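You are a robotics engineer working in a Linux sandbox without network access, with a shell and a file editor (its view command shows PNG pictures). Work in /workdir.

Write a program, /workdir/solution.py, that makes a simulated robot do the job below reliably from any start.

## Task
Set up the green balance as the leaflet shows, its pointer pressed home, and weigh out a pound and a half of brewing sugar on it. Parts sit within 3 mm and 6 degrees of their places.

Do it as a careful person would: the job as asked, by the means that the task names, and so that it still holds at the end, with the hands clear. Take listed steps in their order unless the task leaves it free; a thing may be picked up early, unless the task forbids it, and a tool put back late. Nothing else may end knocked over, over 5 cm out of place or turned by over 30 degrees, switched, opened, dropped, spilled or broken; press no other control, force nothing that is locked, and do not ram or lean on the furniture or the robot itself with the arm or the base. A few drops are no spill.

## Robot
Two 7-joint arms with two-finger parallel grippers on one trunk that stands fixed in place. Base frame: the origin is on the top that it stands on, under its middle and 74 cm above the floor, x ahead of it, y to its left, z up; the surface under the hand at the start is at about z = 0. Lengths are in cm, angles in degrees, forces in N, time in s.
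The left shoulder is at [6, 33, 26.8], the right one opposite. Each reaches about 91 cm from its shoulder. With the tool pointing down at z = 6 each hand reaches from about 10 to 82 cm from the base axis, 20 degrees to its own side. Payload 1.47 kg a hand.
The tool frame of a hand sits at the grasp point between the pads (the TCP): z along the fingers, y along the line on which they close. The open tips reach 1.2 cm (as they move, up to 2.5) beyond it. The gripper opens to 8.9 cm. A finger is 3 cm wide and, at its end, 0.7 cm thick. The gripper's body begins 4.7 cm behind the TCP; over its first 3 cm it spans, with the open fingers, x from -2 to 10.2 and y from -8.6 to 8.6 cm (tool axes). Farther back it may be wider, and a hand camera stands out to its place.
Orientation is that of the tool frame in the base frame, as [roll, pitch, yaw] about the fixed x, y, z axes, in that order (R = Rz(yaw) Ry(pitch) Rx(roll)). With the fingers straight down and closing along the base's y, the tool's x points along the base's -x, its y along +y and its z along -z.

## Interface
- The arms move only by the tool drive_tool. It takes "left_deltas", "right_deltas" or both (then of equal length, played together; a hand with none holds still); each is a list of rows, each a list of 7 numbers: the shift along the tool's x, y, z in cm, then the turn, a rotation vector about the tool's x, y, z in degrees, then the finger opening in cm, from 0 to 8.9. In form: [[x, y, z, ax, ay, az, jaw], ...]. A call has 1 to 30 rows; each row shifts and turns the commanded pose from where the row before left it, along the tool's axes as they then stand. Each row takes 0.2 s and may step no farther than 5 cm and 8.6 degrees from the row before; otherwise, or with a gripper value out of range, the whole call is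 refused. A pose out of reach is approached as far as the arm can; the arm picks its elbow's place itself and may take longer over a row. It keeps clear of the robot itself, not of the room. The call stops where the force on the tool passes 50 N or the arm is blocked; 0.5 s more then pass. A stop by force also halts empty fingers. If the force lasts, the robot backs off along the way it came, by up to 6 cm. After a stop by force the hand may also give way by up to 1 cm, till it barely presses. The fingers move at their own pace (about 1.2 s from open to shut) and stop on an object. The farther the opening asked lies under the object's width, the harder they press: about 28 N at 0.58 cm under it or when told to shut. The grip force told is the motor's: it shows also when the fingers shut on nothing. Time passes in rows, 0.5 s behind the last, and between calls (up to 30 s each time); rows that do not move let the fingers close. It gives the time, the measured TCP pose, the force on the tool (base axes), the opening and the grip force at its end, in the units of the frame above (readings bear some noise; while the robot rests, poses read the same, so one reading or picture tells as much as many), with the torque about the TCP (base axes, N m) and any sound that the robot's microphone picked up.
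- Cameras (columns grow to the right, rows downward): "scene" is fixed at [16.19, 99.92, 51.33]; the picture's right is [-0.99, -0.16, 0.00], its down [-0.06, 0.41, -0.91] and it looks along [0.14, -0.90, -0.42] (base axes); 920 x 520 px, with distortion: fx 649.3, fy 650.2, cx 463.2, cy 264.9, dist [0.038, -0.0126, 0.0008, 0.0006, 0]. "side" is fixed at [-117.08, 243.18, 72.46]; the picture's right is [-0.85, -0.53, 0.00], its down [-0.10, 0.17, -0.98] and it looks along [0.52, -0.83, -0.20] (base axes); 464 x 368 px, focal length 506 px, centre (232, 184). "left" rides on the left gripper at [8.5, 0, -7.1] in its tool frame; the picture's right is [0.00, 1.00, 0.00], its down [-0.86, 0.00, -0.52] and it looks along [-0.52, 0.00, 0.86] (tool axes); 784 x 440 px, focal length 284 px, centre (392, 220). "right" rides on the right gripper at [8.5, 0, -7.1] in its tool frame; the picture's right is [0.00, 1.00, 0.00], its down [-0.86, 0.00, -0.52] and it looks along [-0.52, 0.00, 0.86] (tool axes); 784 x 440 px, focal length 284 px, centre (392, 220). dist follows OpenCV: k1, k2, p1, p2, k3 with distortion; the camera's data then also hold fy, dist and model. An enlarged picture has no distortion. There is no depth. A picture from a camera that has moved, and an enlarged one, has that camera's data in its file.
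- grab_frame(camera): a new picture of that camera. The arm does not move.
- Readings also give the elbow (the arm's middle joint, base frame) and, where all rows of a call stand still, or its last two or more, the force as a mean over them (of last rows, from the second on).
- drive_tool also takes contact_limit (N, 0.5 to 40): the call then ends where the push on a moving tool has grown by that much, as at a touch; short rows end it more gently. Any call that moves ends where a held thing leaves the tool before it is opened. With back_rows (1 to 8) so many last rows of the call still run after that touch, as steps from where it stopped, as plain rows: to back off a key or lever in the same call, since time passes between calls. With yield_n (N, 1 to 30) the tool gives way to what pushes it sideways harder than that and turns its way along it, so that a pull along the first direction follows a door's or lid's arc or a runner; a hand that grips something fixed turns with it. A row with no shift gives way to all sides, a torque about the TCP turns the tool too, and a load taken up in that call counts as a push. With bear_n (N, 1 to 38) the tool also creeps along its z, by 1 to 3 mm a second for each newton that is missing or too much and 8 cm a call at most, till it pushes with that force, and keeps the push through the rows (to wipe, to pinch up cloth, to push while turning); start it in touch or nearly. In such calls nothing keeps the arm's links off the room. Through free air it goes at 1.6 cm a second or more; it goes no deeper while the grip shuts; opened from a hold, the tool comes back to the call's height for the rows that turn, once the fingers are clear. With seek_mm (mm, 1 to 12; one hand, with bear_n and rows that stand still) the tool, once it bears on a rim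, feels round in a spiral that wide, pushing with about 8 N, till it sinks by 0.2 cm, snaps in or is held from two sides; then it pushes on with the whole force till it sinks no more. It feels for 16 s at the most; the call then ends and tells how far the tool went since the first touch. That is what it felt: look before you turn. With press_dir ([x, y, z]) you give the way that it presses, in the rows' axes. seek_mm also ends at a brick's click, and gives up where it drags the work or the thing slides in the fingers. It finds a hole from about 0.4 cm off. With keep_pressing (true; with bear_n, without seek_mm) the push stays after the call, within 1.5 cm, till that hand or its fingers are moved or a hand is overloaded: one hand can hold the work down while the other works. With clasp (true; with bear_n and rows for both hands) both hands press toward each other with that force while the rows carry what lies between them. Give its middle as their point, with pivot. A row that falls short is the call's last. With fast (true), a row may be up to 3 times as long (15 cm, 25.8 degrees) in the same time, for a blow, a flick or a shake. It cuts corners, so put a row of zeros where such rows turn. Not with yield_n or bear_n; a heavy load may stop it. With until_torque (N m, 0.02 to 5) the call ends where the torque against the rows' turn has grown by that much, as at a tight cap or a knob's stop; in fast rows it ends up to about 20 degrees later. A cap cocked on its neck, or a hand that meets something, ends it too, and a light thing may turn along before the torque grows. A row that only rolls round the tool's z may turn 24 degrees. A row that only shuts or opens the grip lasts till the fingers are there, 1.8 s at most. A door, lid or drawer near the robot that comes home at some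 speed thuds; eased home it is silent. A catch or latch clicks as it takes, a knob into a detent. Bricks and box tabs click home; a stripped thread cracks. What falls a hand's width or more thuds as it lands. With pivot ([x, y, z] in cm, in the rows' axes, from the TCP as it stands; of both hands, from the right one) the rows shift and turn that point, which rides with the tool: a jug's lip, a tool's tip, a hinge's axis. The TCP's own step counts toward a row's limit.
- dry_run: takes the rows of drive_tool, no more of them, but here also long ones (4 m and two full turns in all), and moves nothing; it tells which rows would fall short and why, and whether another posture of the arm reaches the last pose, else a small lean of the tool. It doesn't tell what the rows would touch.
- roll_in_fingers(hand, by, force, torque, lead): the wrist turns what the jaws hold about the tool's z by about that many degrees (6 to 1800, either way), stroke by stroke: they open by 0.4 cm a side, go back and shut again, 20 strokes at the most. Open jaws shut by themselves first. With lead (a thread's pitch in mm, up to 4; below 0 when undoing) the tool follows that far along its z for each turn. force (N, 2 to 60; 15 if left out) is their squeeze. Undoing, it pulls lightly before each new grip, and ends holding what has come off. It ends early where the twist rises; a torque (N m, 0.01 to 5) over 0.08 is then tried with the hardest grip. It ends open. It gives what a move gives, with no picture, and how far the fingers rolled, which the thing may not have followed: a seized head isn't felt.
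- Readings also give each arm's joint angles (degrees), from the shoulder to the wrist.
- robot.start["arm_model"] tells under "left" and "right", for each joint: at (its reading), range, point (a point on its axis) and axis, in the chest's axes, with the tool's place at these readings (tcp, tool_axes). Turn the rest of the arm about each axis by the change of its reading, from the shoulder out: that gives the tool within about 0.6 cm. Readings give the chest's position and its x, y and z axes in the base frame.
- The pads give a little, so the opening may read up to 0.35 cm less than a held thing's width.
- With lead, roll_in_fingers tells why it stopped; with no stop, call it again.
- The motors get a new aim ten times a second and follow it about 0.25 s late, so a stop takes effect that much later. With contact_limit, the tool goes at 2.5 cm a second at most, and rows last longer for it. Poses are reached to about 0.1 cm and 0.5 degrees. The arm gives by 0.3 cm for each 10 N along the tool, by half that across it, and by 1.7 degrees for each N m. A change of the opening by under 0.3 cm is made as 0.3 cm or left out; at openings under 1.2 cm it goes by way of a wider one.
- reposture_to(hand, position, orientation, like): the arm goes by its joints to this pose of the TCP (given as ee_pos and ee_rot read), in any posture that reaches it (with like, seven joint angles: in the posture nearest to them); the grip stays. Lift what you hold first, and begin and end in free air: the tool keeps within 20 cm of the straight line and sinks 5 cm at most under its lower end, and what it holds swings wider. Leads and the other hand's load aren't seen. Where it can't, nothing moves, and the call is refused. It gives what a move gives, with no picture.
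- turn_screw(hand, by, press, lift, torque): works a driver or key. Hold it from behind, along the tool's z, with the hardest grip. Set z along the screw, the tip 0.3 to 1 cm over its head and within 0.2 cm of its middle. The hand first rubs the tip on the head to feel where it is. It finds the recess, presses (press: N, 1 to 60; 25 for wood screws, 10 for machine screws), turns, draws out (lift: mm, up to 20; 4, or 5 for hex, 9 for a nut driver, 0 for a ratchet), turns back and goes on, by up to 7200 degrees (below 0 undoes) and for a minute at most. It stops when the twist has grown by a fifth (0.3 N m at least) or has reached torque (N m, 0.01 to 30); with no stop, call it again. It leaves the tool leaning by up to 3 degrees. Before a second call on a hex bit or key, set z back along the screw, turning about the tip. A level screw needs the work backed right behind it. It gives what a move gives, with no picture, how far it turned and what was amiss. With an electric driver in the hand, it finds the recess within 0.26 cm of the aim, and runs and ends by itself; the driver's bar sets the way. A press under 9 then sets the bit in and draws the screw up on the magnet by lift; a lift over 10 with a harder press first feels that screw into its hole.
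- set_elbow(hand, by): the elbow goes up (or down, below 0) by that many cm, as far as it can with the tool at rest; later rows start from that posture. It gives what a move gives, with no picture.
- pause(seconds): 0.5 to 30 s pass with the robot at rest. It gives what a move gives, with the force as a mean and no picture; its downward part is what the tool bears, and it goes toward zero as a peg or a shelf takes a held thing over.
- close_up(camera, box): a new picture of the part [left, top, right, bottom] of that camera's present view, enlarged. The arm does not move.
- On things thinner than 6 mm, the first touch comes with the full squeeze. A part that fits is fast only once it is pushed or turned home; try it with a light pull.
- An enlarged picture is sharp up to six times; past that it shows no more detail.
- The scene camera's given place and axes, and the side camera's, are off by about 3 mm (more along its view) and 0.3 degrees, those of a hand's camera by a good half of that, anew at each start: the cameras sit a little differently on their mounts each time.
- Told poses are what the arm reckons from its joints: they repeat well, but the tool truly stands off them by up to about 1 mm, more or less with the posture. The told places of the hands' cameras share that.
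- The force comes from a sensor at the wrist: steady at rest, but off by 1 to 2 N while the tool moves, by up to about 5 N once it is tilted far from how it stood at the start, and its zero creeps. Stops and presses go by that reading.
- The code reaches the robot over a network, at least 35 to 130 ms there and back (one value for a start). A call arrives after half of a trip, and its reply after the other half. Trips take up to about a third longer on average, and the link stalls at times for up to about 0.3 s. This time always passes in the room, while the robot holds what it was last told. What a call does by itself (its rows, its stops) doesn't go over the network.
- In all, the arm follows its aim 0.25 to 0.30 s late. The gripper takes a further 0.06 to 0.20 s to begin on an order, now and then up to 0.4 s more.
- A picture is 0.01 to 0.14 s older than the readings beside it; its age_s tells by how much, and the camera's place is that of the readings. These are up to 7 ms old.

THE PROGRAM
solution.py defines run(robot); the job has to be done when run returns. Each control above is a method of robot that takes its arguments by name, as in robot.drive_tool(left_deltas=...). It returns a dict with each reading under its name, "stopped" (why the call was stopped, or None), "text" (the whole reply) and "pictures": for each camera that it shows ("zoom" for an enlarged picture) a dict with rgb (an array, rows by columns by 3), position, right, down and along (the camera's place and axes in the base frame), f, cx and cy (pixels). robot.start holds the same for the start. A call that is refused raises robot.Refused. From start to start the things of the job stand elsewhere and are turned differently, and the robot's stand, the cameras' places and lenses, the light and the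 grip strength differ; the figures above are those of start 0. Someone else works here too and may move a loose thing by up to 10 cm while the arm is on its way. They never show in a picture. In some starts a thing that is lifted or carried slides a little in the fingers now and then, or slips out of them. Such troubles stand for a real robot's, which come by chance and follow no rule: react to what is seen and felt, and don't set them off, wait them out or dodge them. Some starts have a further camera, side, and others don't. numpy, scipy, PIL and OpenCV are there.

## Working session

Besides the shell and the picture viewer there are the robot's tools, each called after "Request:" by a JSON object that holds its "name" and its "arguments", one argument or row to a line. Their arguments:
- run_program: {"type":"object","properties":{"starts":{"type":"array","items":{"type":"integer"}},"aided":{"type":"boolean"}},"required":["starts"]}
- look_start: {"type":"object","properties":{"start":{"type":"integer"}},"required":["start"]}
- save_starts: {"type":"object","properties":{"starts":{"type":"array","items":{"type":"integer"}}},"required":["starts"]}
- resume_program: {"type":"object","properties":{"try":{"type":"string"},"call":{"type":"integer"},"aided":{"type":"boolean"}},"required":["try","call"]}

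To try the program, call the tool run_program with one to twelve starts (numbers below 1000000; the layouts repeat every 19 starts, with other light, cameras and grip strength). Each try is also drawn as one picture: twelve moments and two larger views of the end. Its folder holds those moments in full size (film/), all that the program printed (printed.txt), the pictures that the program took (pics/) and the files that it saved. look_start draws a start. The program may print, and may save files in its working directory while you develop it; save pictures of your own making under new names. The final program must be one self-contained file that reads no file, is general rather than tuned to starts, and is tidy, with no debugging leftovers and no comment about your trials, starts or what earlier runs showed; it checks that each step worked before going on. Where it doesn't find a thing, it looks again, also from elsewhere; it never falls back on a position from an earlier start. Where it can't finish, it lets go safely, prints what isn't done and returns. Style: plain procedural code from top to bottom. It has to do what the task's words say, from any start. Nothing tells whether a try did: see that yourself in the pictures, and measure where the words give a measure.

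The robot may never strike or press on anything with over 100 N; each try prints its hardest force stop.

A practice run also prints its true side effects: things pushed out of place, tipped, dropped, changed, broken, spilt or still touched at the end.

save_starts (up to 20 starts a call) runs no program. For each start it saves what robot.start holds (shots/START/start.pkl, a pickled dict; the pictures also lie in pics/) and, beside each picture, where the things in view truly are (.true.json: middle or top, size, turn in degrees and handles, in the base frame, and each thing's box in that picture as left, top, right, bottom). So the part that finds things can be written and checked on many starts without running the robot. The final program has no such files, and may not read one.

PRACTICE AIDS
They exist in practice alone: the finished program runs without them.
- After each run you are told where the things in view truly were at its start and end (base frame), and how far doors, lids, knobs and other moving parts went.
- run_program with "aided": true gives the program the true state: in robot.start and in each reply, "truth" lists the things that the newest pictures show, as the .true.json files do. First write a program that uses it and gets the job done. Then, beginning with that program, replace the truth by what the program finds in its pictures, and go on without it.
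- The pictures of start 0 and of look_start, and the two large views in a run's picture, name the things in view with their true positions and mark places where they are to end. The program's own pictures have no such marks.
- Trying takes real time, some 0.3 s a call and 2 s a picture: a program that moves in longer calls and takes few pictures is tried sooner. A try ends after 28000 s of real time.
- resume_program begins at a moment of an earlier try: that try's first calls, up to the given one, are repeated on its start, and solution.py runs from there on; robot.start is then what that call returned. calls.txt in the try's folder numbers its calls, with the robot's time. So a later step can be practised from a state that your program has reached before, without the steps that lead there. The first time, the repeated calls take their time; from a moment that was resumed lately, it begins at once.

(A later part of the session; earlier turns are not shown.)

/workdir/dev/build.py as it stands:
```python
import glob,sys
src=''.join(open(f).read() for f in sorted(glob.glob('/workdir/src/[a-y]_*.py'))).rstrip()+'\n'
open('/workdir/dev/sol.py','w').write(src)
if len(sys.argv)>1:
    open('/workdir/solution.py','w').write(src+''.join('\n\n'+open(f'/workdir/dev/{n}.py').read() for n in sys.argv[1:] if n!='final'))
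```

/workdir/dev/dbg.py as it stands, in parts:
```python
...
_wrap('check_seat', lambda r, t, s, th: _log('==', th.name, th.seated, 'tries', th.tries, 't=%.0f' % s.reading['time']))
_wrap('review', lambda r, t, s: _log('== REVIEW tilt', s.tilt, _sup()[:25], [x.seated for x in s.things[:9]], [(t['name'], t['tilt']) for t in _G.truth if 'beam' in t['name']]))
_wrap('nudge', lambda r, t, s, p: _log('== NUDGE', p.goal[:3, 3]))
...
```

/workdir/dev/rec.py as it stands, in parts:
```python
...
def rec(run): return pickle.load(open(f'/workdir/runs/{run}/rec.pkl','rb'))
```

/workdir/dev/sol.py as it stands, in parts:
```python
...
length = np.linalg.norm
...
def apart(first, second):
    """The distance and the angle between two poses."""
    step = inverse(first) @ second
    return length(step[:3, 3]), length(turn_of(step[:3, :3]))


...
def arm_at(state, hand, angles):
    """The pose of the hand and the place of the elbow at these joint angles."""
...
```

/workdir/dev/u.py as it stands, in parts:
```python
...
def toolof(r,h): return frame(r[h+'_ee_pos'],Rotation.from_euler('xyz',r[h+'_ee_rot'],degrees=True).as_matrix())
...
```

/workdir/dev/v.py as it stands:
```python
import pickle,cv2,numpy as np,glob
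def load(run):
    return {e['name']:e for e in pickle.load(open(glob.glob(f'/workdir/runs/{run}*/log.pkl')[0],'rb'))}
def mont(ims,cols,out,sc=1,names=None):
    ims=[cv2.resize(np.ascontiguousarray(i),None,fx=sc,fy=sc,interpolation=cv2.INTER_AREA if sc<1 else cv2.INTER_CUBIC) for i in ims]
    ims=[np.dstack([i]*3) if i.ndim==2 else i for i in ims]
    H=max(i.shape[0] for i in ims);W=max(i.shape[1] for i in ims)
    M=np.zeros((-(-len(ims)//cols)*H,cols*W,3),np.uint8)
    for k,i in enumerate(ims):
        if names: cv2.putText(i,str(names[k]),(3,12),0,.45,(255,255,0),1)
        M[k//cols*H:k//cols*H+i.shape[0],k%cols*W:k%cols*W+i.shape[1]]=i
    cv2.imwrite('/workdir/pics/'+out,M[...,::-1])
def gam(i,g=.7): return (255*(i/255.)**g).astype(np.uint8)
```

```bash
cd /workdir && for s in 76 54; do echo "--- $s"; tail -n +16 runs/013_start$s/log.txt | grep -v "^    \|^  File.*in g$" | cut -c1-210 | tail -62; done
```

```text
--- 76
[143]  plan pointer 3s None
[143]  plan pointer 7s None
[144]  plan pointer 3s right cost 7.2 w 0.0 open 1.0 pick [41.94 -7.25  3.81] lean 50@-120 cam 60 place [ 39.44 -11.58   3.81] lean 50@-120 cam 60 goal [-2.5  -4.33  0.  ] in [-2. -3.  3.] up [0. 0. 4.]
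[158] == NUDGE [-2.5  -4.33  0.  ]
[174]  search pointer [ 40.81 -12.22   1.63] tilt 90 yaw -171 sup [0.94 0.63] err [-0.19  0.18  0.03] true tilt 90 yaw 99.0 1s
[184]  search pointer [ 40.83 -12.22   1.63] tilt 90 yaw -171 sup [0.96 0.71] err [-0.17  0.18  0.03] true tilt 90 yaw 99.0 1s
[186]  plan pointer 1s right cost 5.9 w 0.5 open 1.4 pick [ 40.02 -12.35   3.91] lean 30@-171 cam -171 place [29.64  2.97 11.17] lean 60@-105 cam 75 goal [30.24  5.17  7.55] in [0. 0. 4.] up [0. 0. 4.]
[197]  pick True 0.75 [-0.12  0.05  0.  ] w 0.41 25.4
[215]  hold 0.55 0.77 0.70 0.69 shift [-0.01  0.02 -0.03] [0.3 0.4 0.5] err [-0.3   0.13  0.02] true tilt 1 yaw -7.0
[218]  lower short -0.06 of 1.05 F [-0.2, 0.2, -0.1] off [-0.   -0.04]
[239]  seat_error pointer 0.29 0.61 0.55 0.59 0.71 0.71 [ 0.   -0.04  0.15] [30.24  5.13 10.3 ] tilt 0 yaw 0 err [-0.26  0.13  0.1 ] true tilt 0 yaw -7.0
[246]     left [30.7, 4.76, 11.61] F [-2.2, 2.6, 11.2] w 0.84  snap 12
[249] == press True
[249] == pointer True tries 2 t=447
[264]  search weight dish [22.72 31.07  1.75] tilt 0 yaw -59 sup [0.84 0.44] err [-0.18  0.27 -0.05] true tilt 0 yaw 178.0 2s
[266]  plan weight dish 0s left cost 0.6 w 0.6 open 2.8 pick [26.98 31.86  4.35] lean 10@-74 cam 106 place [34.31 13.64 12.7 ] lean 10@-105 cam 75 goal [30.26 15.17  9.25] in [0. 0. 4.] up [0. 0. 4.]
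[284]  pick True 0.76 [-0.06 -0.04  0.  ] w 0.59 27.3
[292]  hold 0.58 0.57 0.63 0.63 shift [-0.38 -0.06 -0.02] [-0.1  1.1 -0. ] err [-0.42 -0.06 -0.05] true tilt 0 yaw 148.0
[295]    STOP left [34.74, 13.75, 17.04] F [0.0, -1.1, -1.2] w 0.59 row 14 (left changed by as much as was asked; th  
[296]    STOP left [34.7, 13.58, 16.81] F [-2.1, -2.5, -1.5] w 0.59 row 4 (left changed by as much as was asked; the  
[297]  lower short -0.07 of 5.45 F [-2.8, -3.9, -0.3] off [-0.04 -0.11]
[318]  seat_error weight dis 0.21 0.47 0.47 0.57 0.66 0.65 [0.05 0.03 0.05] [30.31 15.2   9.1 ] tilt 1 yaw 2 err [-0.29  0.2  -0.  ] true tilt 0 yaw 150.0
[318] == weight dish True tries 1 t=559
[332]  search pan [ 31.78 -20.67   2.4 ] tilt 0 yaw 2 sup [0.88 0.68] err [-0.12  0.13  0.  ] true tilt 0 yaw 92.0 2s
[334]  plan pan 0s right cost 1.2 w 7.4 open 8.9 pick [ 35.28 -20.56   3.95] lean 0@-20 cam 2 place [33.71 -4.84 12.65] lean 0@-180 cam -0 goal [30.21 -4.83  9.6 ] in [0. 0. 4.] up [0. 0. 4.]
[349]  pick True 0.82 [-0.14  0.05  0.  ] w 7.4 16.9
[356]  hold 0.37 0.20 0.68 0.68 shift [0.07 0.06 0.38] [-0.2  4.8  0.2] err [-0.26  0.13 -0.01] true tilt 4 yaw 90.0
[359]  lower short -0.04 of 2.00 F [-0.7, -0.6, 0.1] off [-0.01 -0.06]
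[378]  seat_error pan 0.49 0.36 0.41 0.41 0.65 0.64 [-0.09 -0.06  0.24] [30.12 -4.89 10.64] tilt 1 yaw 0 err [-0.38  0.21  0.14] true tilt 0 yaw 90.0
[378] == pan True tries 1 t=654
[393]  search one-pound we [45.78 39.23  2.15] tilt 0 yaw -55 sup [0.98 0.73] err [-0.12  0.23  0.05] true tilt 0 yaw 12.0 1s
[395]  plan one-pound we 0s left cost 0.3 w 5.8 open 8.0 pick [45.78 39.23  3.79] lean 0@-145 cam -55 place [30.26 15.17 12.19] lean 0@75 cam -105 goal [30.26 15.17  9.3 ] in [0. 0. 4.] up [0. 0. 4.]
[408]  pick True 0.65 [-0.09  0.09  0.  ] w 5.75 16.9
[420]  hold 0.51 0.68 0.60 0.60 shift [-0.11  0.01  0.1 ] [ 0.1  0.1 -0. ] err [-0.26  0.41 -0.16] true tilt 0 yaw -38.0
[423]    STOP left [30.54, 14.82, 16.55] F [0.3, 1.0, -4.2] w 5.75 row 13 (left changed by as much as was asked; th  
[424]    STOP left [30.59, 14.85, 15.81] F [0.9, 3.8, -4.1] w 5.75 row 5 (left changed by as much as was asked; the  
[425]    STOP left [30.54, 14.9, 15.26] F [0.7, 3.5, -4.1] w 5.75 row 5 (left changed by as much as was asked; the  
[426]  lower short -0.06 of 6.10 F [-0.1, 3.6, -2.9] off [0.02 0.08]
[441]  seat_error one-pound  0.25 0.40 0.39 0.49 0.55 0.54 [-0.02 -0.1   0.09] [30.24 15.07  9.95] tilt 0 yaw -3 err [-0.26  0.17  0.15] true tilt 0 yaw -37.0
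[441] == one-pound weight True tries 1 t=750
[454]  search half-pound w [33.24 45.73  1.75] tilt 23 yaw -90 sup [0.61 0.77] err [-0.16  0.33 -0.05] true tilt 23 yaw 142.0 2s
[456]  plan half-pound w 0s left cost 0.3 w 4.6 open 6.8 pick [33.24 46.44  3.44] lean 23@90 cam -58 place [30.26 15.17 13.94] lean 0@48 cam -120 goal [30.26 15.17 11.1 ] in [0. 0. 4.] up [0. 0. 4.]
[469]  pick False 0.78 [-0.09  0.09  0.  ] w 6.8 0.1
[482]  search half-pound w [39.71 50.45  1.  ] tilt 0 yaw 11 sup [1.19 0.89] err [-0.09  0.25  0.  ] true tilt 0 yaw 114.0 1s
[492]  search half-pound w [39.67 50.45  1.  ] tilt 0 yaw 24 sup [1.09 0.81] err [-0.13  0.25  0.  ] true tilt 0 yaw 114.0 1s
[494]  plan half-pound w 0s left cost 0.0 w 4.6 open 6.8 pick [39.67 50.45  2.84] lean 0@-66 cam 159 place [30.26 15.17 13.94] lean 0@127 cam 90 goal [30.26 15.17 11.1 ] in [0. 0. 4.] up [0. 0. 4.]
[514]  pick True 0.91 [-0.03  0.03  0.  ] w 4.43 16.6
[516]    RSTOP left [40.66, 32.08, 7.02] stopped (left hand): the held thing left the tool; the commanded pose is now the measured one None
[516]  put_down FAILED
[555]  seat_error pan 0.40 0.35 0.43 0.43 0.62 0.63 [-0.09 -0.04  0.18] [30.12 -4.87 11.28] tilt 2 yaw 0 err [-0.38  0.13  0.18] true tilt 0 yaw 90.0
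[555] Traceback (most recent call last):
  File "solution.py", line 1722, in run
  File "solution.py", line 1637, in run
  File "solution.py", line 1718, in do_job
  File "solution.py", line 1615, in do_job
  File "solution.py", line 1601, in assemble
  File "solution.py", line 1712, in <lambda>
KeyError: 'tilt'

[555] arm left [ -14   25   48  -48  -51  -26   56   -8   25 -174] [ 25  37  57  47  34  37 177  27 114 133]
[555] arm right [  -9  -43   47  -74  -40  -26   53  -29  -19 -176] [ 26 -19  57  60  36 108 165 141 112  71]
[555] real 803 cpu 89 repostures 294
--- 54
[86]  search scale plate [45.67  7.66  3.77] tilt 1 yaw 180 sup [0.   0.87] err [ 0.17  0.16 -0.03] true tilt 0 yaw -90.0 1s
[88]  plan scale plate 0s left cost 0.0 w 0.4 open 2.6 pick [45.66  7.69  6.14] lean 1@111 cam -90 place [33.41  0.17 13.68] lean 0@-90 cam -90 goal [33.41  0.17  8.4 ] in [0. 0. 4.] up [0. 0. 4.]
[101]  pick True 0.85 [-0.02  0.03 -0.  ] w 0.41 25.0
[108]  hold 0.49 0.42 0.85 0.85 shift [-0.04  0.04  0.02] [-0.1  0.   0. ] err [0.08 0.22 0.03] true tilt 1 yaw -90.0
[111]  lower short 0.05 of 1.20 F [-0.9, 0.7, 2.5] off [-0.   -0.07]
[127]  seat_error scale plat 0.34 0.58 0.50 0.51 0.92 0.92 [ 0.04 -0.07  0.03] [33.45  0.1  11.33] tilt 1 yaw -0 err [0.15 0.2  0.03] true tilt 0 yaw -90.0
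[127] == scale plate True tries 1 t=227
[142]  search pointer [ 42.94 -17.31   1.63] tilt 90 yaw -8 sup [0.83 0.58] err [0.14 0.19 0.03] true tilt 90 yaw -98.0 1s
[143]  plan pointer 3s None
[144]  plan pointer 4s right cost 5.6 w 0.5 open 2.7 pick [ 42.8  -17.73   4.13] lean 22@-163 cam -12 place [ 42.8  -17.73  24.13] lean 22@-163 cam -12 goal [ 40.17 -16.92  21.63] in [-2. -1.  5.] up [-2. -1.  
[145]  plan pointer 3s right cost 7.7 w 0.5 open 2.7 pick [ 42.8  -17.73   4.13] lean 22@-163 cam 168 place [ 56.7  -33.38   3.23] lean 22@26 cam -4 goal [ 59.42 -33.82   0.73] in [-2. -1.  5.] up [-2. -1.  5.]
[146]  plan pointer 1s right cost 5.0 w 0.5 open 2.7 pick [ 54.9  -33.82   3.01] lean 30@-180 cam -0 place [28.64  1.31 12.07] lean 60@150 cam 150 goal [30.61  0.17  7.55] in [0. 0. 4.] up [0. 0. 4.]
[157]  pick True 0.70 [-0.01 -0.03  0.  ] w 0.48 26.6
[172]  hold 0.00 0.00 0.64 0.64 shift [ 0.09 -0.02 -0.  ] [0.  0.3 0.1] err [0.11 0.16 0.13] true tilt 89 yaw 83.0
[175]  lower short 0.04 of 0.60 F [-2.1, -0.2, 2.6] off [-0.06  0.08]
[193]  search pointer [ 56.58 -33.85   0.73] tilt 90 yaw 180 sup [0.84 0.56] err [0.18 0.15 0.03] true tilt 90 yaw 90.0 1s
[195]  plan pointer 1s right cost 5.0 w 0.5 open 2.7 pick [ 54.86 -33.84   3.01] lean 30@180 cam -0 place [28.64  1.31 12.07] lean 60@150 cam 150 goal [30.61  0.17  7.55] in [0. 0. 4.] up [0. 0. 4.]
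[211]  pick True 0.73 [-0.09  0.03  0.  ] w 0.32 24.9
[221] REFUSED reposture_to right [ 44.2  -10.42  19.  ] it found no way there; nothing moved
[223] REFUSED reposture_to right [39.47 -5.66 19.  ] it found no way there; nothing moved
[230]  hold 0.53 0.52 0.00 0.00 shift [0. 0. 0.] [-0.  0.  0.] err [-1.26  0.98 -1.55] true tilt 95 yaw -114.0
[233]  lower short -0.14 of 1.05 F [0.9, 4.3, 2.2] off [-0.05  0.01]
[252]  seat_error pointer inf 0.60 0.52 0.53 0.00 0.00 [-0.06  0.01  0.06] None TRUE [([27.2, -4.5, 3.8], 89)]
[252] == pointer False tries 2 t=437
[262] Traceback (most recent call last):
  File "solution.py", line 1722, in run
  File "solution.py", line 1637, in run
  File "solution.py", line 1718, in do_job
  File "solution.py", line 1615, in do_job
  File "solution.py", line 1601, in assemble
  File "solution.py", line 1712, in <lambda>
KeyError: 'tilt'

[262] arm left [  -6   23   48  -11  -32  -18   55   -6   36 -175] [ 25  35  57  56  35  37 145  22 112  65]
[262] arm right [ -15  -51   40 -122  -46 -101   60  -51  -18 -175] [ 28 -12  57 159  64 142 165  61 112  66]
[262] real 460 cpu 65 repostures 136
```

```bash
cd /workdir && sed -i "s/(t\['name'\], t\['tilt'\]) for t in _G.truth if 'beam' in t\['name'\]/t['centre'][2] for t in _G.truth if 'spike' in t['name']/" dev/dbg.py; for s in 56; do echo "--- $s"; tail -n +16 runs/013_start$s/log.txt | cut -c1-210 | awk '/== pan/{f=1} f' | head -24; done; grep -E "==|FAILED|FELL|MOVED|False|None|RSTOP|REFUSED|thud|real|CRASH|arm" runs/013_start53/log.txt | cut -c1-200; cd dev; cat rec.py; python - <<'EOF'
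from rec import *
s,c=rec('013_start54')
for i in range(208,231):
    n,k,r=c[i]
    print(i+1,n,r and r.get('right_ee_pos'),r and r.get('right_joint angles'),np.round(k.get('like',0)),r and r.get('right_width'),r and r.get('time'))
EOF
```

```text
--- 56
[456] == pan True tries 1 t=761
[466]  search one-pound we [55.27 -5.01  2.91] tilt 90 yaw -0 sup [0.43 0.36] err [ 26.47 -28.61   0.81] true tilt 0 yaw 110.0 2s
[467]  plan one-pound we 1s None
[467]  plan one-pound we 2s None
[467]  plan one-pound we 2s None
[467]  plan one-pound we 2s None
[467]  plan one-pound we 2s None
[477]  search one-pound we [55.28 -5.02  2.91] tilt 90 yaw 0 sup [0.42 0.4 ] err [ 26.48 -28.62   0.81] true tilt 0 yaw 110.0 3s
[478]  plan one-pound we 1s None
[478]  plan one-pound we 2s None
[478]  plan one-pound we 2s None
[478]  plan one-pound we 2s None
[478]  plan one-pound we 2s None
[488]  search one-pound we [55.27 -5.01  2.91] tilt 90 yaw -0 sup [0.45 0.35] err [ 26.47 -28.61   0.81] true tilt 0 yaw 110.0 2s
[489]  plan one-pound we 1s None
[489]  plan one-pound we 2s None
[489]  plan one-pound we 2s None
[489]  plan one-pound we 2s None
[489]  plan one-pound we 2s None
[499]  search one-pound we [55.3  -4.99  2.91] tilt 90 yaw -0 sup [0.43 0.36] err [ 26.5  -28.59   0.81] true tilt 0 yaw 110.0 2s
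[500]  plan one-pound we 1s None
[500]  plan one-pound we 2s None
[500]  plan one-pound we 2s None
[500]  plan one-pound we 2s None
[137] == scale plate True tries 1 t=239
[158]    dry: left hand would fall short: row 13 (row 13: the arm would meet the robot's body; short by 6.0 cm and 0.0 degrees; another posture 
[247] REFUSED reposture_to left [42.88 16.91 15.  ] it found no way there; nothing moved
[253]    FELL SHORT left [37.03 12.36 17.29] lean 35@-160 cam -113  allow a turn about the tool's z of: [0.0, -360.0] chest position: [0.01, 0.01, 26.81] chest axes: [[1.0, 0.0, 0.0], [0.0, 1.0, 0.0],
[256]    FELL SHORT left [36.04 11.95 16.94] lean 34@-158 cam -114  allow a turn about the tool's z of: [0.0, -360.0] chest position: [0.01, 0.01, 26.81] chest axes: [[1.0, 0.0, 0.0], [0.0, 1.0, 0.0],
[258]    FELL SHORT left [35.92 11.96 17.36] lean 34@-158 cam -113  allow a turn about the tool's z of: [0.0, -360.0] chest position: [0.01, 0.01, 26.81] chest axes: [[1.0, 0.0, 0.0], [0.0, 1.0, 0.0],
[260]    FELL SHORT left [35.82 11.94 17.75] lean 34@-158 cam -113  allow a turn about the tool's z of: [0.0, -360.0] chest position: [0.01, 0.01, 26.81] chest axes: [[1.0, 0.0, 0.0], [0.0, 1.0, 0.0],
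[262]    FELL SHORT left [34.34 11.35 17.34] lean 33@-153 cam -114  allow a turn about the tool's z of: [0.0, -360.0] chest position: [0.01, 0.01, 26.81] chest axes: [[1.0, 0.0, 0.0], [0.0, 1.0, 0.0],
[264]    FELL SHORT left [34.3  11.35 17.74] lean 33@-153 cam -114  allow a turn about the tool's z of: [0.0, -360.0] chest position: [0.01, 0.01, 26.81] chest axes: [[1.0, 0.0, 0.0], [0.0, 1.0, 0.0],
[266]    FELL SHORT left [34.16 11.34 18.13] lean 33@-153 cam -114  allow a turn about the tool's z of: [0.0, -360.0] chest position: [0.01, 0.01, 26.81] chest axes: [[1.0, 0.0, 0.0], [0.0, 1.0, 0.0],
[268]    FELL SHORT left [34.   11.35 18.54] lean 33@-154 cam -114  allow a turn about the tool's z of: [0.0, -360.0] chest position: [0.01, 0.01, 26.81] chest axes: [[1.0, 0.0, 0.0], [0.0, 1.0, 0.0],
[272]    FELL SHORT left [33.9  11.36 18.93] lean 33@-154 cam -113  allow a turn about the tool's z of: [0.0, -360.0] chest position: [0.01, 0.01, 26.81] chest axes: [[1.0, 0.0, 0.0], [0.0, 1.0, 0.0],
[274]    FELL SHORT left [33.78 11.36 19.32] lean 34@-154 cam -113  allow a turn about the tool's z of: [0.0, -360.0] chest position: [0.01, 0.01, 26.81] chest axes: [[1.0, 0.0, 0.0], [0.0, 1.0, 0.0],
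[276]    FELL SHORT left [33.66 11.36 19.74] lean 34@-154 cam -113  allow a turn about the tool's z of: [0.0, -360.0] chest position: [0.01, 0.01, 26.81] chest axes: [[1.0, 0.0, 0.0], [0.0, 1.0, 0.0],
[278]    FELL SHORT left [33.52 11.35 20.14] lean 34@-155 cam -112  allow a turn about the tool's z of: [0.0, -360.0] chest position: [0.01, 0.01, 26.81] chest axes: [[1.0, 0.0, 0.0], [0.0, 1.0, 0.0],
[280]    FELL SHORT left [33.42 11.36 20.48] lean 34@-155 cam -112  allow a turn about the tool's z of: [0.0, -360.0] chest position: [0.01, 0.01, 26.81] chest axes: [[1.0, 0.0, 0.0], [0.0, 1.0, 0.0],
[282]    FELL SHORT left [33.32 11.37 20.89] lean 34@-155 cam -112  allow a turn about the tool's z of: [0.0, -360.0] chest position: [0.01, 0.01, 26.81] chest axes: [[1.0, 0.0, 0.0], [0.0, 1.0, 0.0],
[284]    FELL SHORT left [32.45 10.82 19.95] lean 32@-151 cam -113  allow a turn about the tool's z of: [0.0, -360.0] chest position: [0.01, 0.01, 26.81] chest axes: [[1.0, 0.0, 0.0], [0.0, 1.0, 0.0],
[286]    FELL SHORT left [32.28 10.86 20.26] lean 33@-151 cam -112  allow a turn about the tool's z of: [0.0, -360.0] chest position: [0.01, 0.01, 26.81] chest axes: [[1.0, 0.0, 0.0], [0.0, 1.0, 0.0],
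[288]    FELL SHORT left [32.18 10.85 20.67] lean 33@-151 cam -112  allow a turn about the tool's z of: [0.0, -360.0] chest position: [0.01, 0.01, 26.81] chest axes: [[1.0, 0.0, 0.0], [0.0, 1.0, 0.0],
[289]  put_down FAILED
[331]  MOVED? one-pound weight 0.09
[371]    FELL SHORT left [28.85  9.91 17.34] lean 40@-180 cam -180  allow a turn about the tool's z of: [0.0, -340.0] chest position: [0.01, 0.01, 26.81] chest axes: [[1.0, 0.0, 0.0], [0.0, 1.0, 0.0],
[374]    FELL SHORT left [28.99  9.81 16.92] lean 39@-180 cam 180  allow a turn about the tool's z of: [0.0, -340.0] chest position: [0.01, 0.01, 26.81] chest axes: [[1.0, 0.0, 0.0], [0.0, 1.0, 0.0], 
[376]    FELL SHORT left [29.11  9.79 16.55] lean 39@-180 cam 180  allow a turn about the tool's z of: [0.0, -340.0] chest position: [0.01, 0.01, 26.81] chest axes: [[1.0, 0.0, 0.0], [0.0, 1.0, 0.0], 
[378]    FELL SHORT left [29.26  9.84 16.26] lean 39@-180 cam 180  allow a turn about the tool's z of: [0.0, -340.0] chest position: [0.01, 0.01, 26.81] chest axes: [[1.0, 0.0, 0.0], [0.0, 1.0, 0.0], 
[380]    FELL SHORT left [29.15  9.8  16.21] lean 39@-180 cam -180  allow a turn about the tool's z of: [0.0, -340.0] chest position: [0.01, 0.01, 26.81] chest axes: [[1.0, 0.0, 0.0], [0.0, 1.0, 0.0],
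[382]    FELL SHORT left [29.13  9.8  16.17] lean 39@-180 cam -180  allow a turn about the tool's z of: [0.0, -340.0] chest position: [0.01, 0.01, 26.81] chest axes: [[1.0, 0.0, 0.0], [0.0, 1.0, 0.0],
[384]    FELL SHORT left [29.14  9.77 16.12] lean 39@-180 cam -180  allow a turn about the tool's z of: [0.0, -340.0] chest position: [0.01, 0.01, 26.81] chest axes: [[1.0, 0.0, 0.0], [0.0, 1.0, 0.0],
[386]    FELL SHORT left [29.25  9.64 15.79] lean 39@-180 cam -180  allow a turn about the tool's z of: [0.0, -340.0] chest position: [0.01, 0.01, 26.81] chest axes: [[1.0, 0.0, 0.0], [0.0, 1.0, 0.0],
[390]    FELL SHORT left [29.24  9.64 15.86] lean 39@-180 cam -180  allow a turn about the tool's z of: [0.0, -340.0] chest position: [0.01, 0.01, 26.81] chest axes: [[1.0, 0.0, 0.0], [0.0, 1.0, 0.0],
[392]    FELL SHORT left [29.33  9.64 15.83] lean 39@-179 cam -180  allow a turn about the tool's z of: [0.0, -340.0] chest position: [0.01, 0.01, 26.81] chest axes: [[1.0, 0.0, 0.0], [0.0, 1.0, 0.0],
[394]    FELL SHORT left [29.35  9.7  15.93] lean 39@-179 cam -180  allow a turn about the tool's z of: [0.0, -340.0] chest position: [0.01, 0.01, 26.81] chest axes: [[1.0, 0.0, 0.0], [0.0, 1.0, 0.0],
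[396]    FELL SHORT left [29.32  9.76 16.01] lean 39@-180 cam -179  allow a turn about the tool's z of: [0.0, -340.0] chest position: [0.01, 0.01, 26.81] chest axes: [[1.0, 0.0, 0.0], [0.0, 1.0, 0.0],
[398]    FELL SHORT left [29.33  9.78 16.06] lean 39@-180 cam -179  allow a turn about the tool's z of: [0.0, -340.0] chest position: [0.01, 0.01, 26.81] chest axes: [[1.0, 0.0, 0.0], [0.0, 1.0, 0.0],
[400]    FELL SHORT left [29.23  9.81 16.11] lean 39@-180 cam -179  allow a turn about the tool's z of: [0.0, -340.0] chest position: [0.01, 0.01, 26.81] chest axes: [[1.0, 0.0, 0.0], [0.0, 1.0, 0.0],
[402]    FELL SHORT left [29.24  9.76 16.09] lean 39@-180 cam -179  allow a turn about the tool's z of: [0.0, -340.0] chest position: [0.01, 0.01, 26.81] chest axes: [[1.0, 0.0, 0.0], [0.0, 1.0, 0.0],
[404]    FELL SHORT left [29.22  9.68 16.02] lean 39@-180 cam -179  allow a turn about the tool's z of: [0.0, -340.0] chest position: [0.01, 0.01, 26.81] chest axes: [[1.0, 0.0, 0.0], [0.0, 1.0, 0.0],
[406]    FELL SHORT left [29.23  9.61 15.98] lean 39@-179 cam -179  allow a turn about the tool's z of: [0.0, -340.0] chest position: [0.01, 0.01, 26.81] chest axes: [[1.0, 0.0, 0.0], [0.0, 1.0, 0.0],
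[407]  put_down FAILED
[413] REFUSED reposture_to left [42.86 17.28 16.  ] it found no way there; nothing moved
[416] REFUSED reposture_to left [47.85 22.6  15.  ] it found no way there; nothing moved
[449]  plan pointer 4s None
[566] == press True
[566] == pointer True tries 5 t=943
[629] == weight dish True tries 1 t=1042
[660]    STOP right [14.08, -8.64, 15.78] F [-0.5, 0.2, -1.8] w 7.41 row 8 (right the arm was blocked (forearm on som  
[685] == pan True tries 1 t=1144
[752] == one-pound weight True tries 1 t=1249
[819] == half-pound weight True tries 1 t=1350
[878] == first pack of brewing sugar True tries 1 t=1441
[936] == second pack of brewing sugar True tries 1 t=1530
[994] == third pack of brewing sugar True tries 1 t=1616
[1015] arm left [ -22    8   14  -54  -66 -109   37 -152  -96 -176] [ 32  49  57 176 118  98 179 162 128 164]
[1015] arm right [ -16  -45   46   -8  -57  -22   46  -11   26 -176] [ 23 -22  57  65  30  76 175  48 121  73]
[1015] real 1492 cpu 125 repostures 465
import pickle,sys,numpy as np,cv2,glob
np.set_printoptions(precision=2,suppress=True,linewidth=200)
def rec(run): return pickle.load(open(f'/workdir/runs/{run}/rec.pkl','rb'))
209 drive_tool [54.7, -33.98, 3.03] [-8.6, 20.6, 9.5, 147.6, 10.4, -18.3, -11.0] 0 0.32 371.6
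210 drive_tool [54.65, -33.96, 3.48] [-8.4, 19.5, 9.5, 147.9, 10.6, -17.6, -11.0] 0 0.32 372.9
211 drive_tool [54.68, -33.96, 7.07] [-5.5, 12.0, 7.0, 148.7, 12.7, -10.9, -11.3] 0 0.32 375.7
212 reposture_to [54.27, -31.54, 7.02] [13.8, 12.3, -6.5, 149.7, 19.3, -13.6, -18.9] [ 13.  12.  -4. 149.  26. -13. -25.] 0.32 377.0
213 drive_tool [54.28, -31.47, 13.06] [90.7, 6.9, -82.9, 148.8, 26.7, -0.2, -23.8] 0 0.32 378.7
214 reposture_to [53.72, -29.11, 13.03] [96.1, 13.0, -81.2, 147.9, 46.0, 0.0, -41.8] [ 95.  13. -80. 147.  47.   0. -42.] 0.32 380.0
215 drive_tool [53.82, -29.13, 15.02] [108.3, 17.1, -94.4, 147.1, 47.1, 5.6, -41.5] 0 0.32 381.2
216 reposture_to [53.1, -26.72, 15.03] [110.2, 25.6, -91.4, 146.3, 59.5, 9.0, -53.4] [109.  27. -90. 146.  62.   9. -55.] 0.32 382.3
217 drive_tool [53.1, -26.82, 16.98] [115.3, 29.4, -98.5, 145.9, 57.7, 14.2, -51.8] 0 0.32 383.5
218 reposture_to [51.45, -22.3, 16.92] [120.8, 40.7, -95.3, 146.7, 61.4, 16.8, -59.0] [120.  42. -95. 146.  63.  18. -60.] 0.32 384.5
219 drive_tool [51.46, -22.23, 19.1] [123.9, 42.9, -100.8, 146.3, 58.7, 21.2, -58.0] 0 0.32 385.9
220 reposture_to [48.18, -16.0, 19.0] [132.8, 55.7, -97.8, 146.8, 53.2, 25.8, -62.4] [132.  57. -97. 146.  55.  27. -64.] 0.32 387.0
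221 reposture_to None None [141.  67. -96. 145.  46.  33. -68.] None None
222 drive_tool [44.26, -10.37, 19.01] [142.2, 63.8, -96.0, 146.1, 42.6, 30.6, -65.7] 0 0.32 390.9
223 reposture_to None None [150.  72. -95. 142.  35.  41. -74.] None None
224 drive_tool [39.52, -5.68, 18.99] [151.4, 59.3, -95.8, 143.6, 16.9, 35.7, -61.0] 0 0.32 394.8
225 reposture_to [34.23, -1.77, 18.98] [157.2, 59.2, -92.4, 137.7, 5.6, 46.9, -68.9] [157.  61. -92. 137.   8.  47. -70.] 0.32 395.8
226 drive_tool [34.09, -1.84, 20.98] [158.9, 58.6, -95.7, 137.2, 4.5, 48.7, -70.2] 0 0.32 397.2
227 reposture_to [28.52, 1.15, 21.02] [111.2, 7.1, -27.8, 125.9, -50.2, 83.6, -44.3] [114.   8. -31. 126. -50.  83. -45.] 0.27 399.4
228 drive_tool [28.55, 1.14, 15.07] [109.0, 14.6, -26.6, 127.8, -49.4, 76.1, -39.3] 0 0.27 402.8
229 close_up None None 0 None None
230 close_up None None 0 None None
231 drive_tool [28.46, 1.12, 14.63] [108.8, 15.0, -26.5, 127.9, -49.3, 75.6, -38.9] 0 0.27 404.5
```

```bash
cd /workdir/dev; python - <<'EOF'
from rec import *
s,c=rec('013_start53')
m=s['arm_model']
for h in m:
    print(h,{k:np.round(v,1).tolist() for k,v in m[h].items()})
def show(a,b,h):
  for i in range(a-1,b):
    n,k,r=c[i]
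    if n in('close_up','dry_run','grab_frame'): continue
    print(i+1,n[:5],r and r.get(h+'_ee_pos'),r and np.round(r.get(h+'_joint angles')).astype(int),r and np.round(r[h+'_elbow']),r and r['stopped'] or '')
show(226,256,'left');print();show(652,664,'right')
EOF
grep -n "plan pointer" ../runs/013_start53/log.txt | cut -c1-200; grep "one-pound" ../runs/013_start56/log.txt | head -8 | cut -c1-200
```

```text
25:[155]  plan pointer 2s right cost 8.6 w 0.5 open 2.7 pick [50.07  8.92  3.98] lean 20@-46 cam 134 place [28.58 10.54 11.67] lean 70@165 cam 165 goal [30.85  9.93  7.55] in [0. 0. 4.] up [0. 0. 4.]
26:[156]  plan pointer 0s left cost 1.3 w 0.5 open 2.7 pick [49.92  9.07  3.71] lean 0@-136 cam -46 place [49.92  9.07 23.71] lean 0@-136 cam -46 goal [47.22 11.89 21.63] in [0. 0. 4.] up [0. 0. 4.]
27:[157]  plan pointer 0s left cost 3.9 w 0.5 open 2.7 pick [49.92  9.07  3.61] lean 0@-136 cam 134 place [57.78 45.9   2.71] lean 0@-90 cam -0 goal [61.68 45.9   0.73] in [0. 0. 4.] up [0. 0. 4.]
31:[161]  plan pointer 4s left cost 5.7 w 0.5 open 2.7 pick [57.52 45.9   2.89] lean 50@-180 cam -0 place [30.29 12.01 11.72] lean 40@105 cam 105 goal [30.85  9.93  7.55] in [0. 0. 4.] up [0. 0. 4.]
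37:[223]  plan pointer 1s left cost 4.7 w 0.5 open 2.7 pick [57.2  45.82  2.65] lean 60@179 cam -1 place [29.19  8.97 12.07] lean 30@-150 cam -150 goal [30.85  9.93  7.55] in [0. 0. 4.] up [0. 0. 4.]
81:[342]  plan pointer 4s left cost 6.5 w 0.5 open 2.7 pick [57.38 45.86  2.89] lean 50@179 cam -1 place [28.69  9.93 11.72] lean 40@180 cam 180 goal [30.85  9.93  7.55] in [0. 0. 4.] up [0. 0. 4.]
124:[447]  plan pointer 6s left cost 7.7 w 0.5 open 2.7 pick [57.8  45.81  3.06] lean 40@179 cam 179 place [29.2   8.28 11.33] lean 50@-135 cam 45 goal [30.85  9.93  7.55] in [0. 0. 4.] up [0. 0. 4.]
125:[448]  plan pointer 0s left cost 1.6 w 1.4 open 3.6 pick [60.32 45.75  3.02] lean 10@179 cam -1 place [60.32 45.75 23.02] lean 10@179 cam -1 goal [61.57 45.72 20.73] in [0. 0. 4.] up [0. 0. 4.]
126:[449]  plan pointer 0s left cost 0.2 w 1.4 open 3.6 pick [60.72 45.74  2.75] lean 0@-91 cam -1 place [60.83 45.9   2.75] lean 0@-90 cam -0 goal [61.68 45.9   0.73] in [0. 0. 4.] up [0. 0. 4.]
127:[449]  plan pointer 4s None
128:[450]  plan pointer 0s left cost 0.2 w 1.4 open 3.6 pick [60.72 45.74  2.75] lean 0@-91 cam -1 place [60.26 44.52  2.75] lean 0@-135 cam -45 goal [60.86 43.92  0.73] in [0. 0. 4.] up [0. 0. 4.]
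129:[451]  plan pointer 2s left cost 4.4 w 0.5 open 2.7 pick [57.92 46.87  2.89] lean 50@135 cam -45 place [28.69  9.93 11.72] lean 40@180 cam 180 goal [30.85  9.93  7.55] in [0. 0. 4.] up [0. 0. 4.]
134:[496]  plan pointer 2s left cost 4.4 w 0.5 open 2.7 pick [57.95 46.97  2.89] lean 50@134 cam -46 place [28.69  9.93 11.72] lean 40@180 cam 180 goal [30.85  9.93  7.55] in [0. 0. 4.] up [0. 0. 4.]
[74]  search one-pound we None sup [0. 0.]  4s
[100]  search one-pound we [56.02 -5.17  2.91] tilt 73 yaw 0 sup [0.   0.33]  12s
[114]  MOVED? one-pound weight 0.09
[130]  search one-pound we [55.31 -5.04  2.91] tilt 90 yaw 0 sup [0.41 0.37] err [ 26.51 -28.64   0.81] true tilt 0 yaw 110.0 2s
[330]  MOVED? one-pound weight 0.11
[344]  search one-pound we [55.26 -5.03  2.91] tilt 90 yaw 1 sup [0.45 0.35] err [ 26.46 -28.63   0.81] true tilt 0 yaw 110.0 2s
[466]  search one-pound we [55.27 -5.01  2.91] tilt 90 yaw -0 sup [0.43 0.36] err [ 26.47 -28.61   0.81] true tilt 0 yaw 110.0 2s
[467]  plan one-pound we 1s NoneTraceback (most recent call last):
  File "<stdin>", line 5, in <module>
    return _wrapfunc(a, 'round', decimals=decimals, out=out)
    return _wrapit(obj, method, *args, **kwds)
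    result = getattr(arr, method)(*args, **kwds)
numpy._core._exceptions._UFuncOutputCastingError: Cannot cast ufunc 'multiply' output from dtype('float64') to dtype('bool') with casting rule 'same_kind'
```

View /workdir/runs/013_start53/film.png

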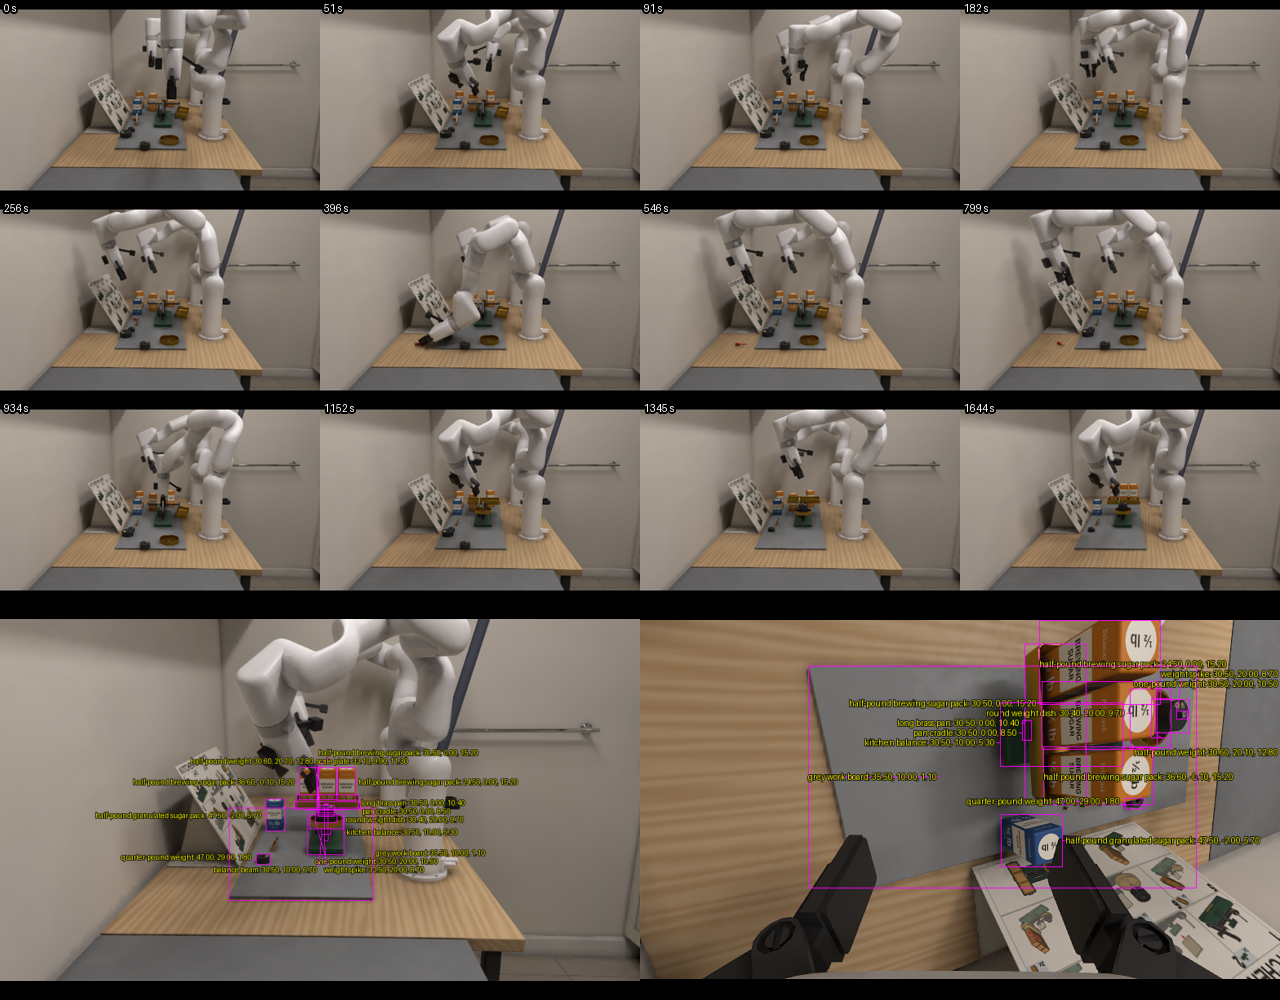

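```bash
cd /workdir/dev; cat > j.py <<'EOF'
from rec import *
s,c=rec(sys.argv[1])
def show(a,b,h):
  for i in range(a-1,b):
    n,k,r=c[i]
    if n in('close_up','dry_run','grab_frame'): continue
    print(i+1,n[:5],r and r.get(h+'_ee_pos'),r and np.round(r.get(h+'_joint angles')).astype(int),r and np.round(r[h+'_elbow']),r and r['stopped'] or '', '' if r else np.round(k.get('like',0)))
show(int(sys.argv[3]),int(sys.argv[4]),sys.argv[2])
EOF
python - <<'EOF'
from rec import *
s,c=rec('013_start53')
m=s['arm_model']
for h in m: print(h,m[h])
EOF
python j.py 013_start53 left 226 254; python j.py 013_start53 right 655 663
```

```text
left {'at': [-39.62, -15.91, -17.2, 121.51, -4.8, 73.79, 125.16], 'range': [[-175.0, 175.0], [-116.0, 118.0], [-175.0, 175.0], [-3.0, 181.0], [-175.0, 175.0], [-95.0, 178.0], [-175.0, 175.0]], 'point': [[6.0, 33.0, 0.0], [6.0, 33.0, 0.0], [-0.19, 27.88, 28.18], [2.54, 32.15, 29.56], [22.18, 61.18, 27.4], [22.18, 61.18, 27.4], [26.56, 67.39, 17.7]], 'axis': [[0.0, 0.0, -1.0], [-0.6377, 0.7703, 0.0], [0.2111, 0.1748, -0.9617], [-0.8283, 0.5544, -0.0811], [-0.5528, -0.785, 0.2795], [-0.8177, 0.5756, -0.0007], [-0.0003, 0.0007, 1.0]], 'slides': [False, False, False, False, False, False, False], 'tcp': [26.57, 67.38, 2.72], 'tool_axes': [[-1.0, -0.0003, -0.0003], [-0.0003, 1.0, -0.0007], [0.0003, -0.0007, -1.0]]}
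right {'at': [43.52, -13.38, -4.99, 114.97, -1.22, 78.32, -141.07], 'range': [[-175.0, 175.0], [-116.0, 118.0], [-175.0, 175.0], [-3.0, 181.0], [-175.0, 175.0], [-95.0, 178.0], [-175.0, 175.0]], 'point': [[6.0, -33.0, 0.0], [6.0, -33.0, 0.0], [1.08, -37.67, 28.51], [5.09, -34.49, 29.72], [32.51, -12.57, 30.39], [32.51, -12.57, 30.39], [38.44, -7.8, 20.7]], 'axis': [[0.0, 0.0, 1.0], [-0.6886, 0.7251, 0.0], [-0.1678, -0.1593, 0.9729], [-0.6246, 0.7807, 0.0201], [0.7622, 0.6151, -0.2018], [-0.6281, 0.7781, -0.0007], [0.001, -0.0001, -1.0]], 'slides': [False, False, False, False, False, False, False], 'tcp': [38.45, -7.8, 5.72], 'tool_axes': [[-1.0, 0.0003, -0.001], [0.0003, 1.0, -0.0001], [0.001, -0.0001, -1.0]]}
226 repos [55.45, 46.23, 30.43] [   8    5  -29  101   13   74 -126] [13. 34. 56.]  
227 repos [55.75, 46.23, 30.39] [ -13   -4   -6  113   14   58 -108] [ 9. 34. 56.]  
228 repos [56.04, 46.08, 30.38] [-13 -10  -6 124  19  43 -92] [ 6. 33. 57.]  
229 repos [56.26, 46.03, 30.43] [-12 -14  -5 133  29  28 -81] [ 4. 33. 57.]  
230 repos [56.5, 45.95, 30.44] [-10 -15  -4 139  54  14 -82] [ 3. 33. 56.]  
231 repos [56.84, 45.85, 30.43] [ -10  -14    0  136  101   10 -106] [ 4. 33. 56.]  
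232 drive [56.85, 45.9, 17.48] [ -17    1    1  138  140   22 -150] [11. 34. 56.]  
233 drive [56.9, 45.88, 8.64] [ -17   14   -2  138  150   35 -164] [18. 37. 54.]  
235 drive [56.66, 45.84, 6.59] [ -16   17   -2  139  152   38 -166] [19. 37. 53.]  
236 drive [56.73, 45.83, 2.66] [ -16   24   -3  137  154   43 -169] [22. 38. 51.]  
237 drive [56.73, 45.83, 2.66] [ -16   24   -3  137  154   43 -169] [22. 38. 51.]  
238 drive [56.77, 45.8, 3.18] [ -16   23   -3  137  154   42 -169] [22. 38. 52.]  
239 drive [56.67, 45.97, 6.68] [ -16   17   -3  138  152   37 -166] [19. 37. 53.]  
240 drive [56.68, 45.94, 6.99] [ -15   16   -3  138  152   37 -166] [19. 37. 54.]  
241 repos [54.92, 36.61, 7.01] [  67   29  -66  143  162   32 -167] [17. 20. 52.]  
242 drive [54.97, 36.68, 11.01] [  79   26  -78  144  155   27 -161] [14. 20. 53.]  
243 repos [54.27, 34.44, 11.01] [  87   32  -81  144  154   25 -159] [12. 17. 51.]  
244 drive [54.2, 34.49, 14.99] [  98   32  -92  144  143   21 -148] [ 9. 17. 52.]  
245 repos [51.25, 27.6, 14.95] [ 112   39  -90  146  132   11 -144] [ 4. 14. 50.]  
246 repos [47.43, 21.75, 14.95] [ 123   26  -84  145  115  -10 -145] [ 3. 19. 53.]  
247 repos None None None  [  78.    6.  -26.  141.  112.  -36. -163.]
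248 drive [42.84, 16.98, 15.02] [ 113   11  -62  140  121  -31 -170] [ 7. 24. 55.]  
249 drive [42.91, 16.92, 15.97] [ 113    9  -62  139  121  -34 -171] [ 8. 25. 55.]  
250 repos [38.39, 13.44, 15.98] [ -17   42   89  139   98  -80 -171] [26. 34. 49.]  
251 drive [38.36, 13.33, 17.03] [ -18   39   90  138  100  -79 -173] [25. 34. 49.]  
252 repos [36.67, 12.43, 16.96] [ -14   55   94  138   95  -95 -175] [30. 34. 44.]  
253 drive [36.64, 12.43, 17.29] [ -14   55   94  138   95  -95 -175] [30. 34. 44.]  
655 drive [17.62, -6.09, 7.84] [ 13 -41  68 163  48  43 -44] [-12. -32.  50.]  
656 drive [17.68, -6.18, 3.82] [  7 -26  76 165  44  26 -40] [ -6. -30.  54.]  
657 drive [17.67, -6.19, 3.82] [  7 -26  76 165  44  26 -40] [ -6. -30.  54.]  
658 drive [17.66, -6.19, 4.31] [  9 -28  75 165  44  28 -39] [ -7. -30.  53.]  
659 drive [14.18, -9.64, 4.59] [ 47 -26  39 175  20  26 -16] [ -3. -38.  55.]  
660 drive [14.08, -8.64, 15.78] [ 49 -48  29 165  17  57 -21] [ -8. -45.  50.] stopped in row 8 (right hand): the arm was blocked (forearm on something outside); the commanded pose is now the measured one 
663 drive [24.58, -1.72, 15.46] [ 17 -20  42 145  14  51  33] [ -1. -31.  56.]  
```

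```bash
cd /workdir/dev; grep walls ../runs/013_start53/log.txt; python - <<'EOF'
from u import *
from rec import rec
s,c=rec('013_start54')
S=SimpleNamespace(robot=SimpleNamespace(start=s))
a,b=np.array(c[225][2]['right_joint angles']),np.array(c[226][2]['right_joint angles'])
for q in np.linspace(a,b,7): print(arm_at(S,'right',q)[0][:3,3])
# FK error & like error
E=[];L=[]
for n,k,r in c:
    if n=='reposture_to' and r:
        h=k['hand'];q=np.array(r[h+'_joint angles']);E.append(apart(arm_at(S,h,q)[0],toolof(r,h)));L.append(np.abs(q-k['like']))
print(np.percentile(E,[50,90,100],axis=0));print(np.percentile(L,[50,90,100],axis=0))
T=[(r['time']-p[2]['time'],np.abs(np.array(r[k['hand']+'_joint angles'])-p[2][k['hand']+'_joint angles']).max(),length(np.array(r[k['hand']+'_ee_pos'])-p[2][k['hand']+'_ee_pos'])) for p,(n,k,r) in zip(c,c[1:]) if n=='reposture_to' and r and p[2] and p[0]==n]
T=np.array(T);print(T[np.argsort(T[:,1])][::8].T)
print(c[226][2]['text'][:1500])
EOF
```

```text
[85] walls [array([-1., -0.,  0., 42.]), array([-0. ,  1. ,  0. , 63.5])]
[34.11 -1.86 20.95]
[33.27 -4.56 15.14]
[31.52 -6.01 11.75]
[29.75 -5.86 10.65]
[28.54 -4.25 11.77]
[28.15 -1.64 15.17]
[28.52  1.17 21.01]
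[[0.04 0.09]
 [0.07 0.13]
 [0.11 0.17]]
[[ 1.43  0.15  1.58  0.17  0.29  0.15  0.33]
 [ 5.55  0.47  5.91  0.52  0.72  0.35  0.68]
 [11.3   1.45 11.77  1.27  6.79  1.06  5.61]]
[[ 1.    1.    1.1   1.2   1.3   1.2   1.4   1.4   1.4   1.5   1.7 ]
 [ 5.9   9.4  13.1  15.8  20.6  23.2  26.8  28.9  31.4  32.2  43.1 ]
 [ 7.88 10.15  8.03 11.79 10.03  0.25  2.96  3.81  4.8   4.67  9.51]]
time: 399.4
left_ee_pos: [37.42, 33.22, 27.05]
left_ee_rot: [-160.3, -28.3, -160.3]
left_force: [0.3, -0.2, 0.4]
left_ft_torque: [0.04, 0.02, -0.03]
left_width: 8.87
left_gripper_force: 0.1
left_joint angles: [3.1, -12.3, -18.5, 123.8, 18.4, 93.8, -172.5]
left_elbow: [4.72, 34.68, 56.51]
right_ee_pos: [28.52, 1.15, 21.02]
right_ee_rot: [179.9, 60.0, 150.0]
right_force: [1.3, 4.2, 1.3]
right_ft_torque: [-0.25, 0.28, -0.53]
right_width: 0.27
right_gripper_force: 24.6
right_joint angles: [111.2, 7.1, -27.8, 125.9, -50.2, 83.6, -44.3]
right_elbow: [5.31, -24.39, 55.31]
chest position: [0.0, 0.01, 26.79]
chest axes: [[1.0, 0.0, 0.0], [0.0, 1.0, 0.0], [0.0, 0.0, 1.0]]
```

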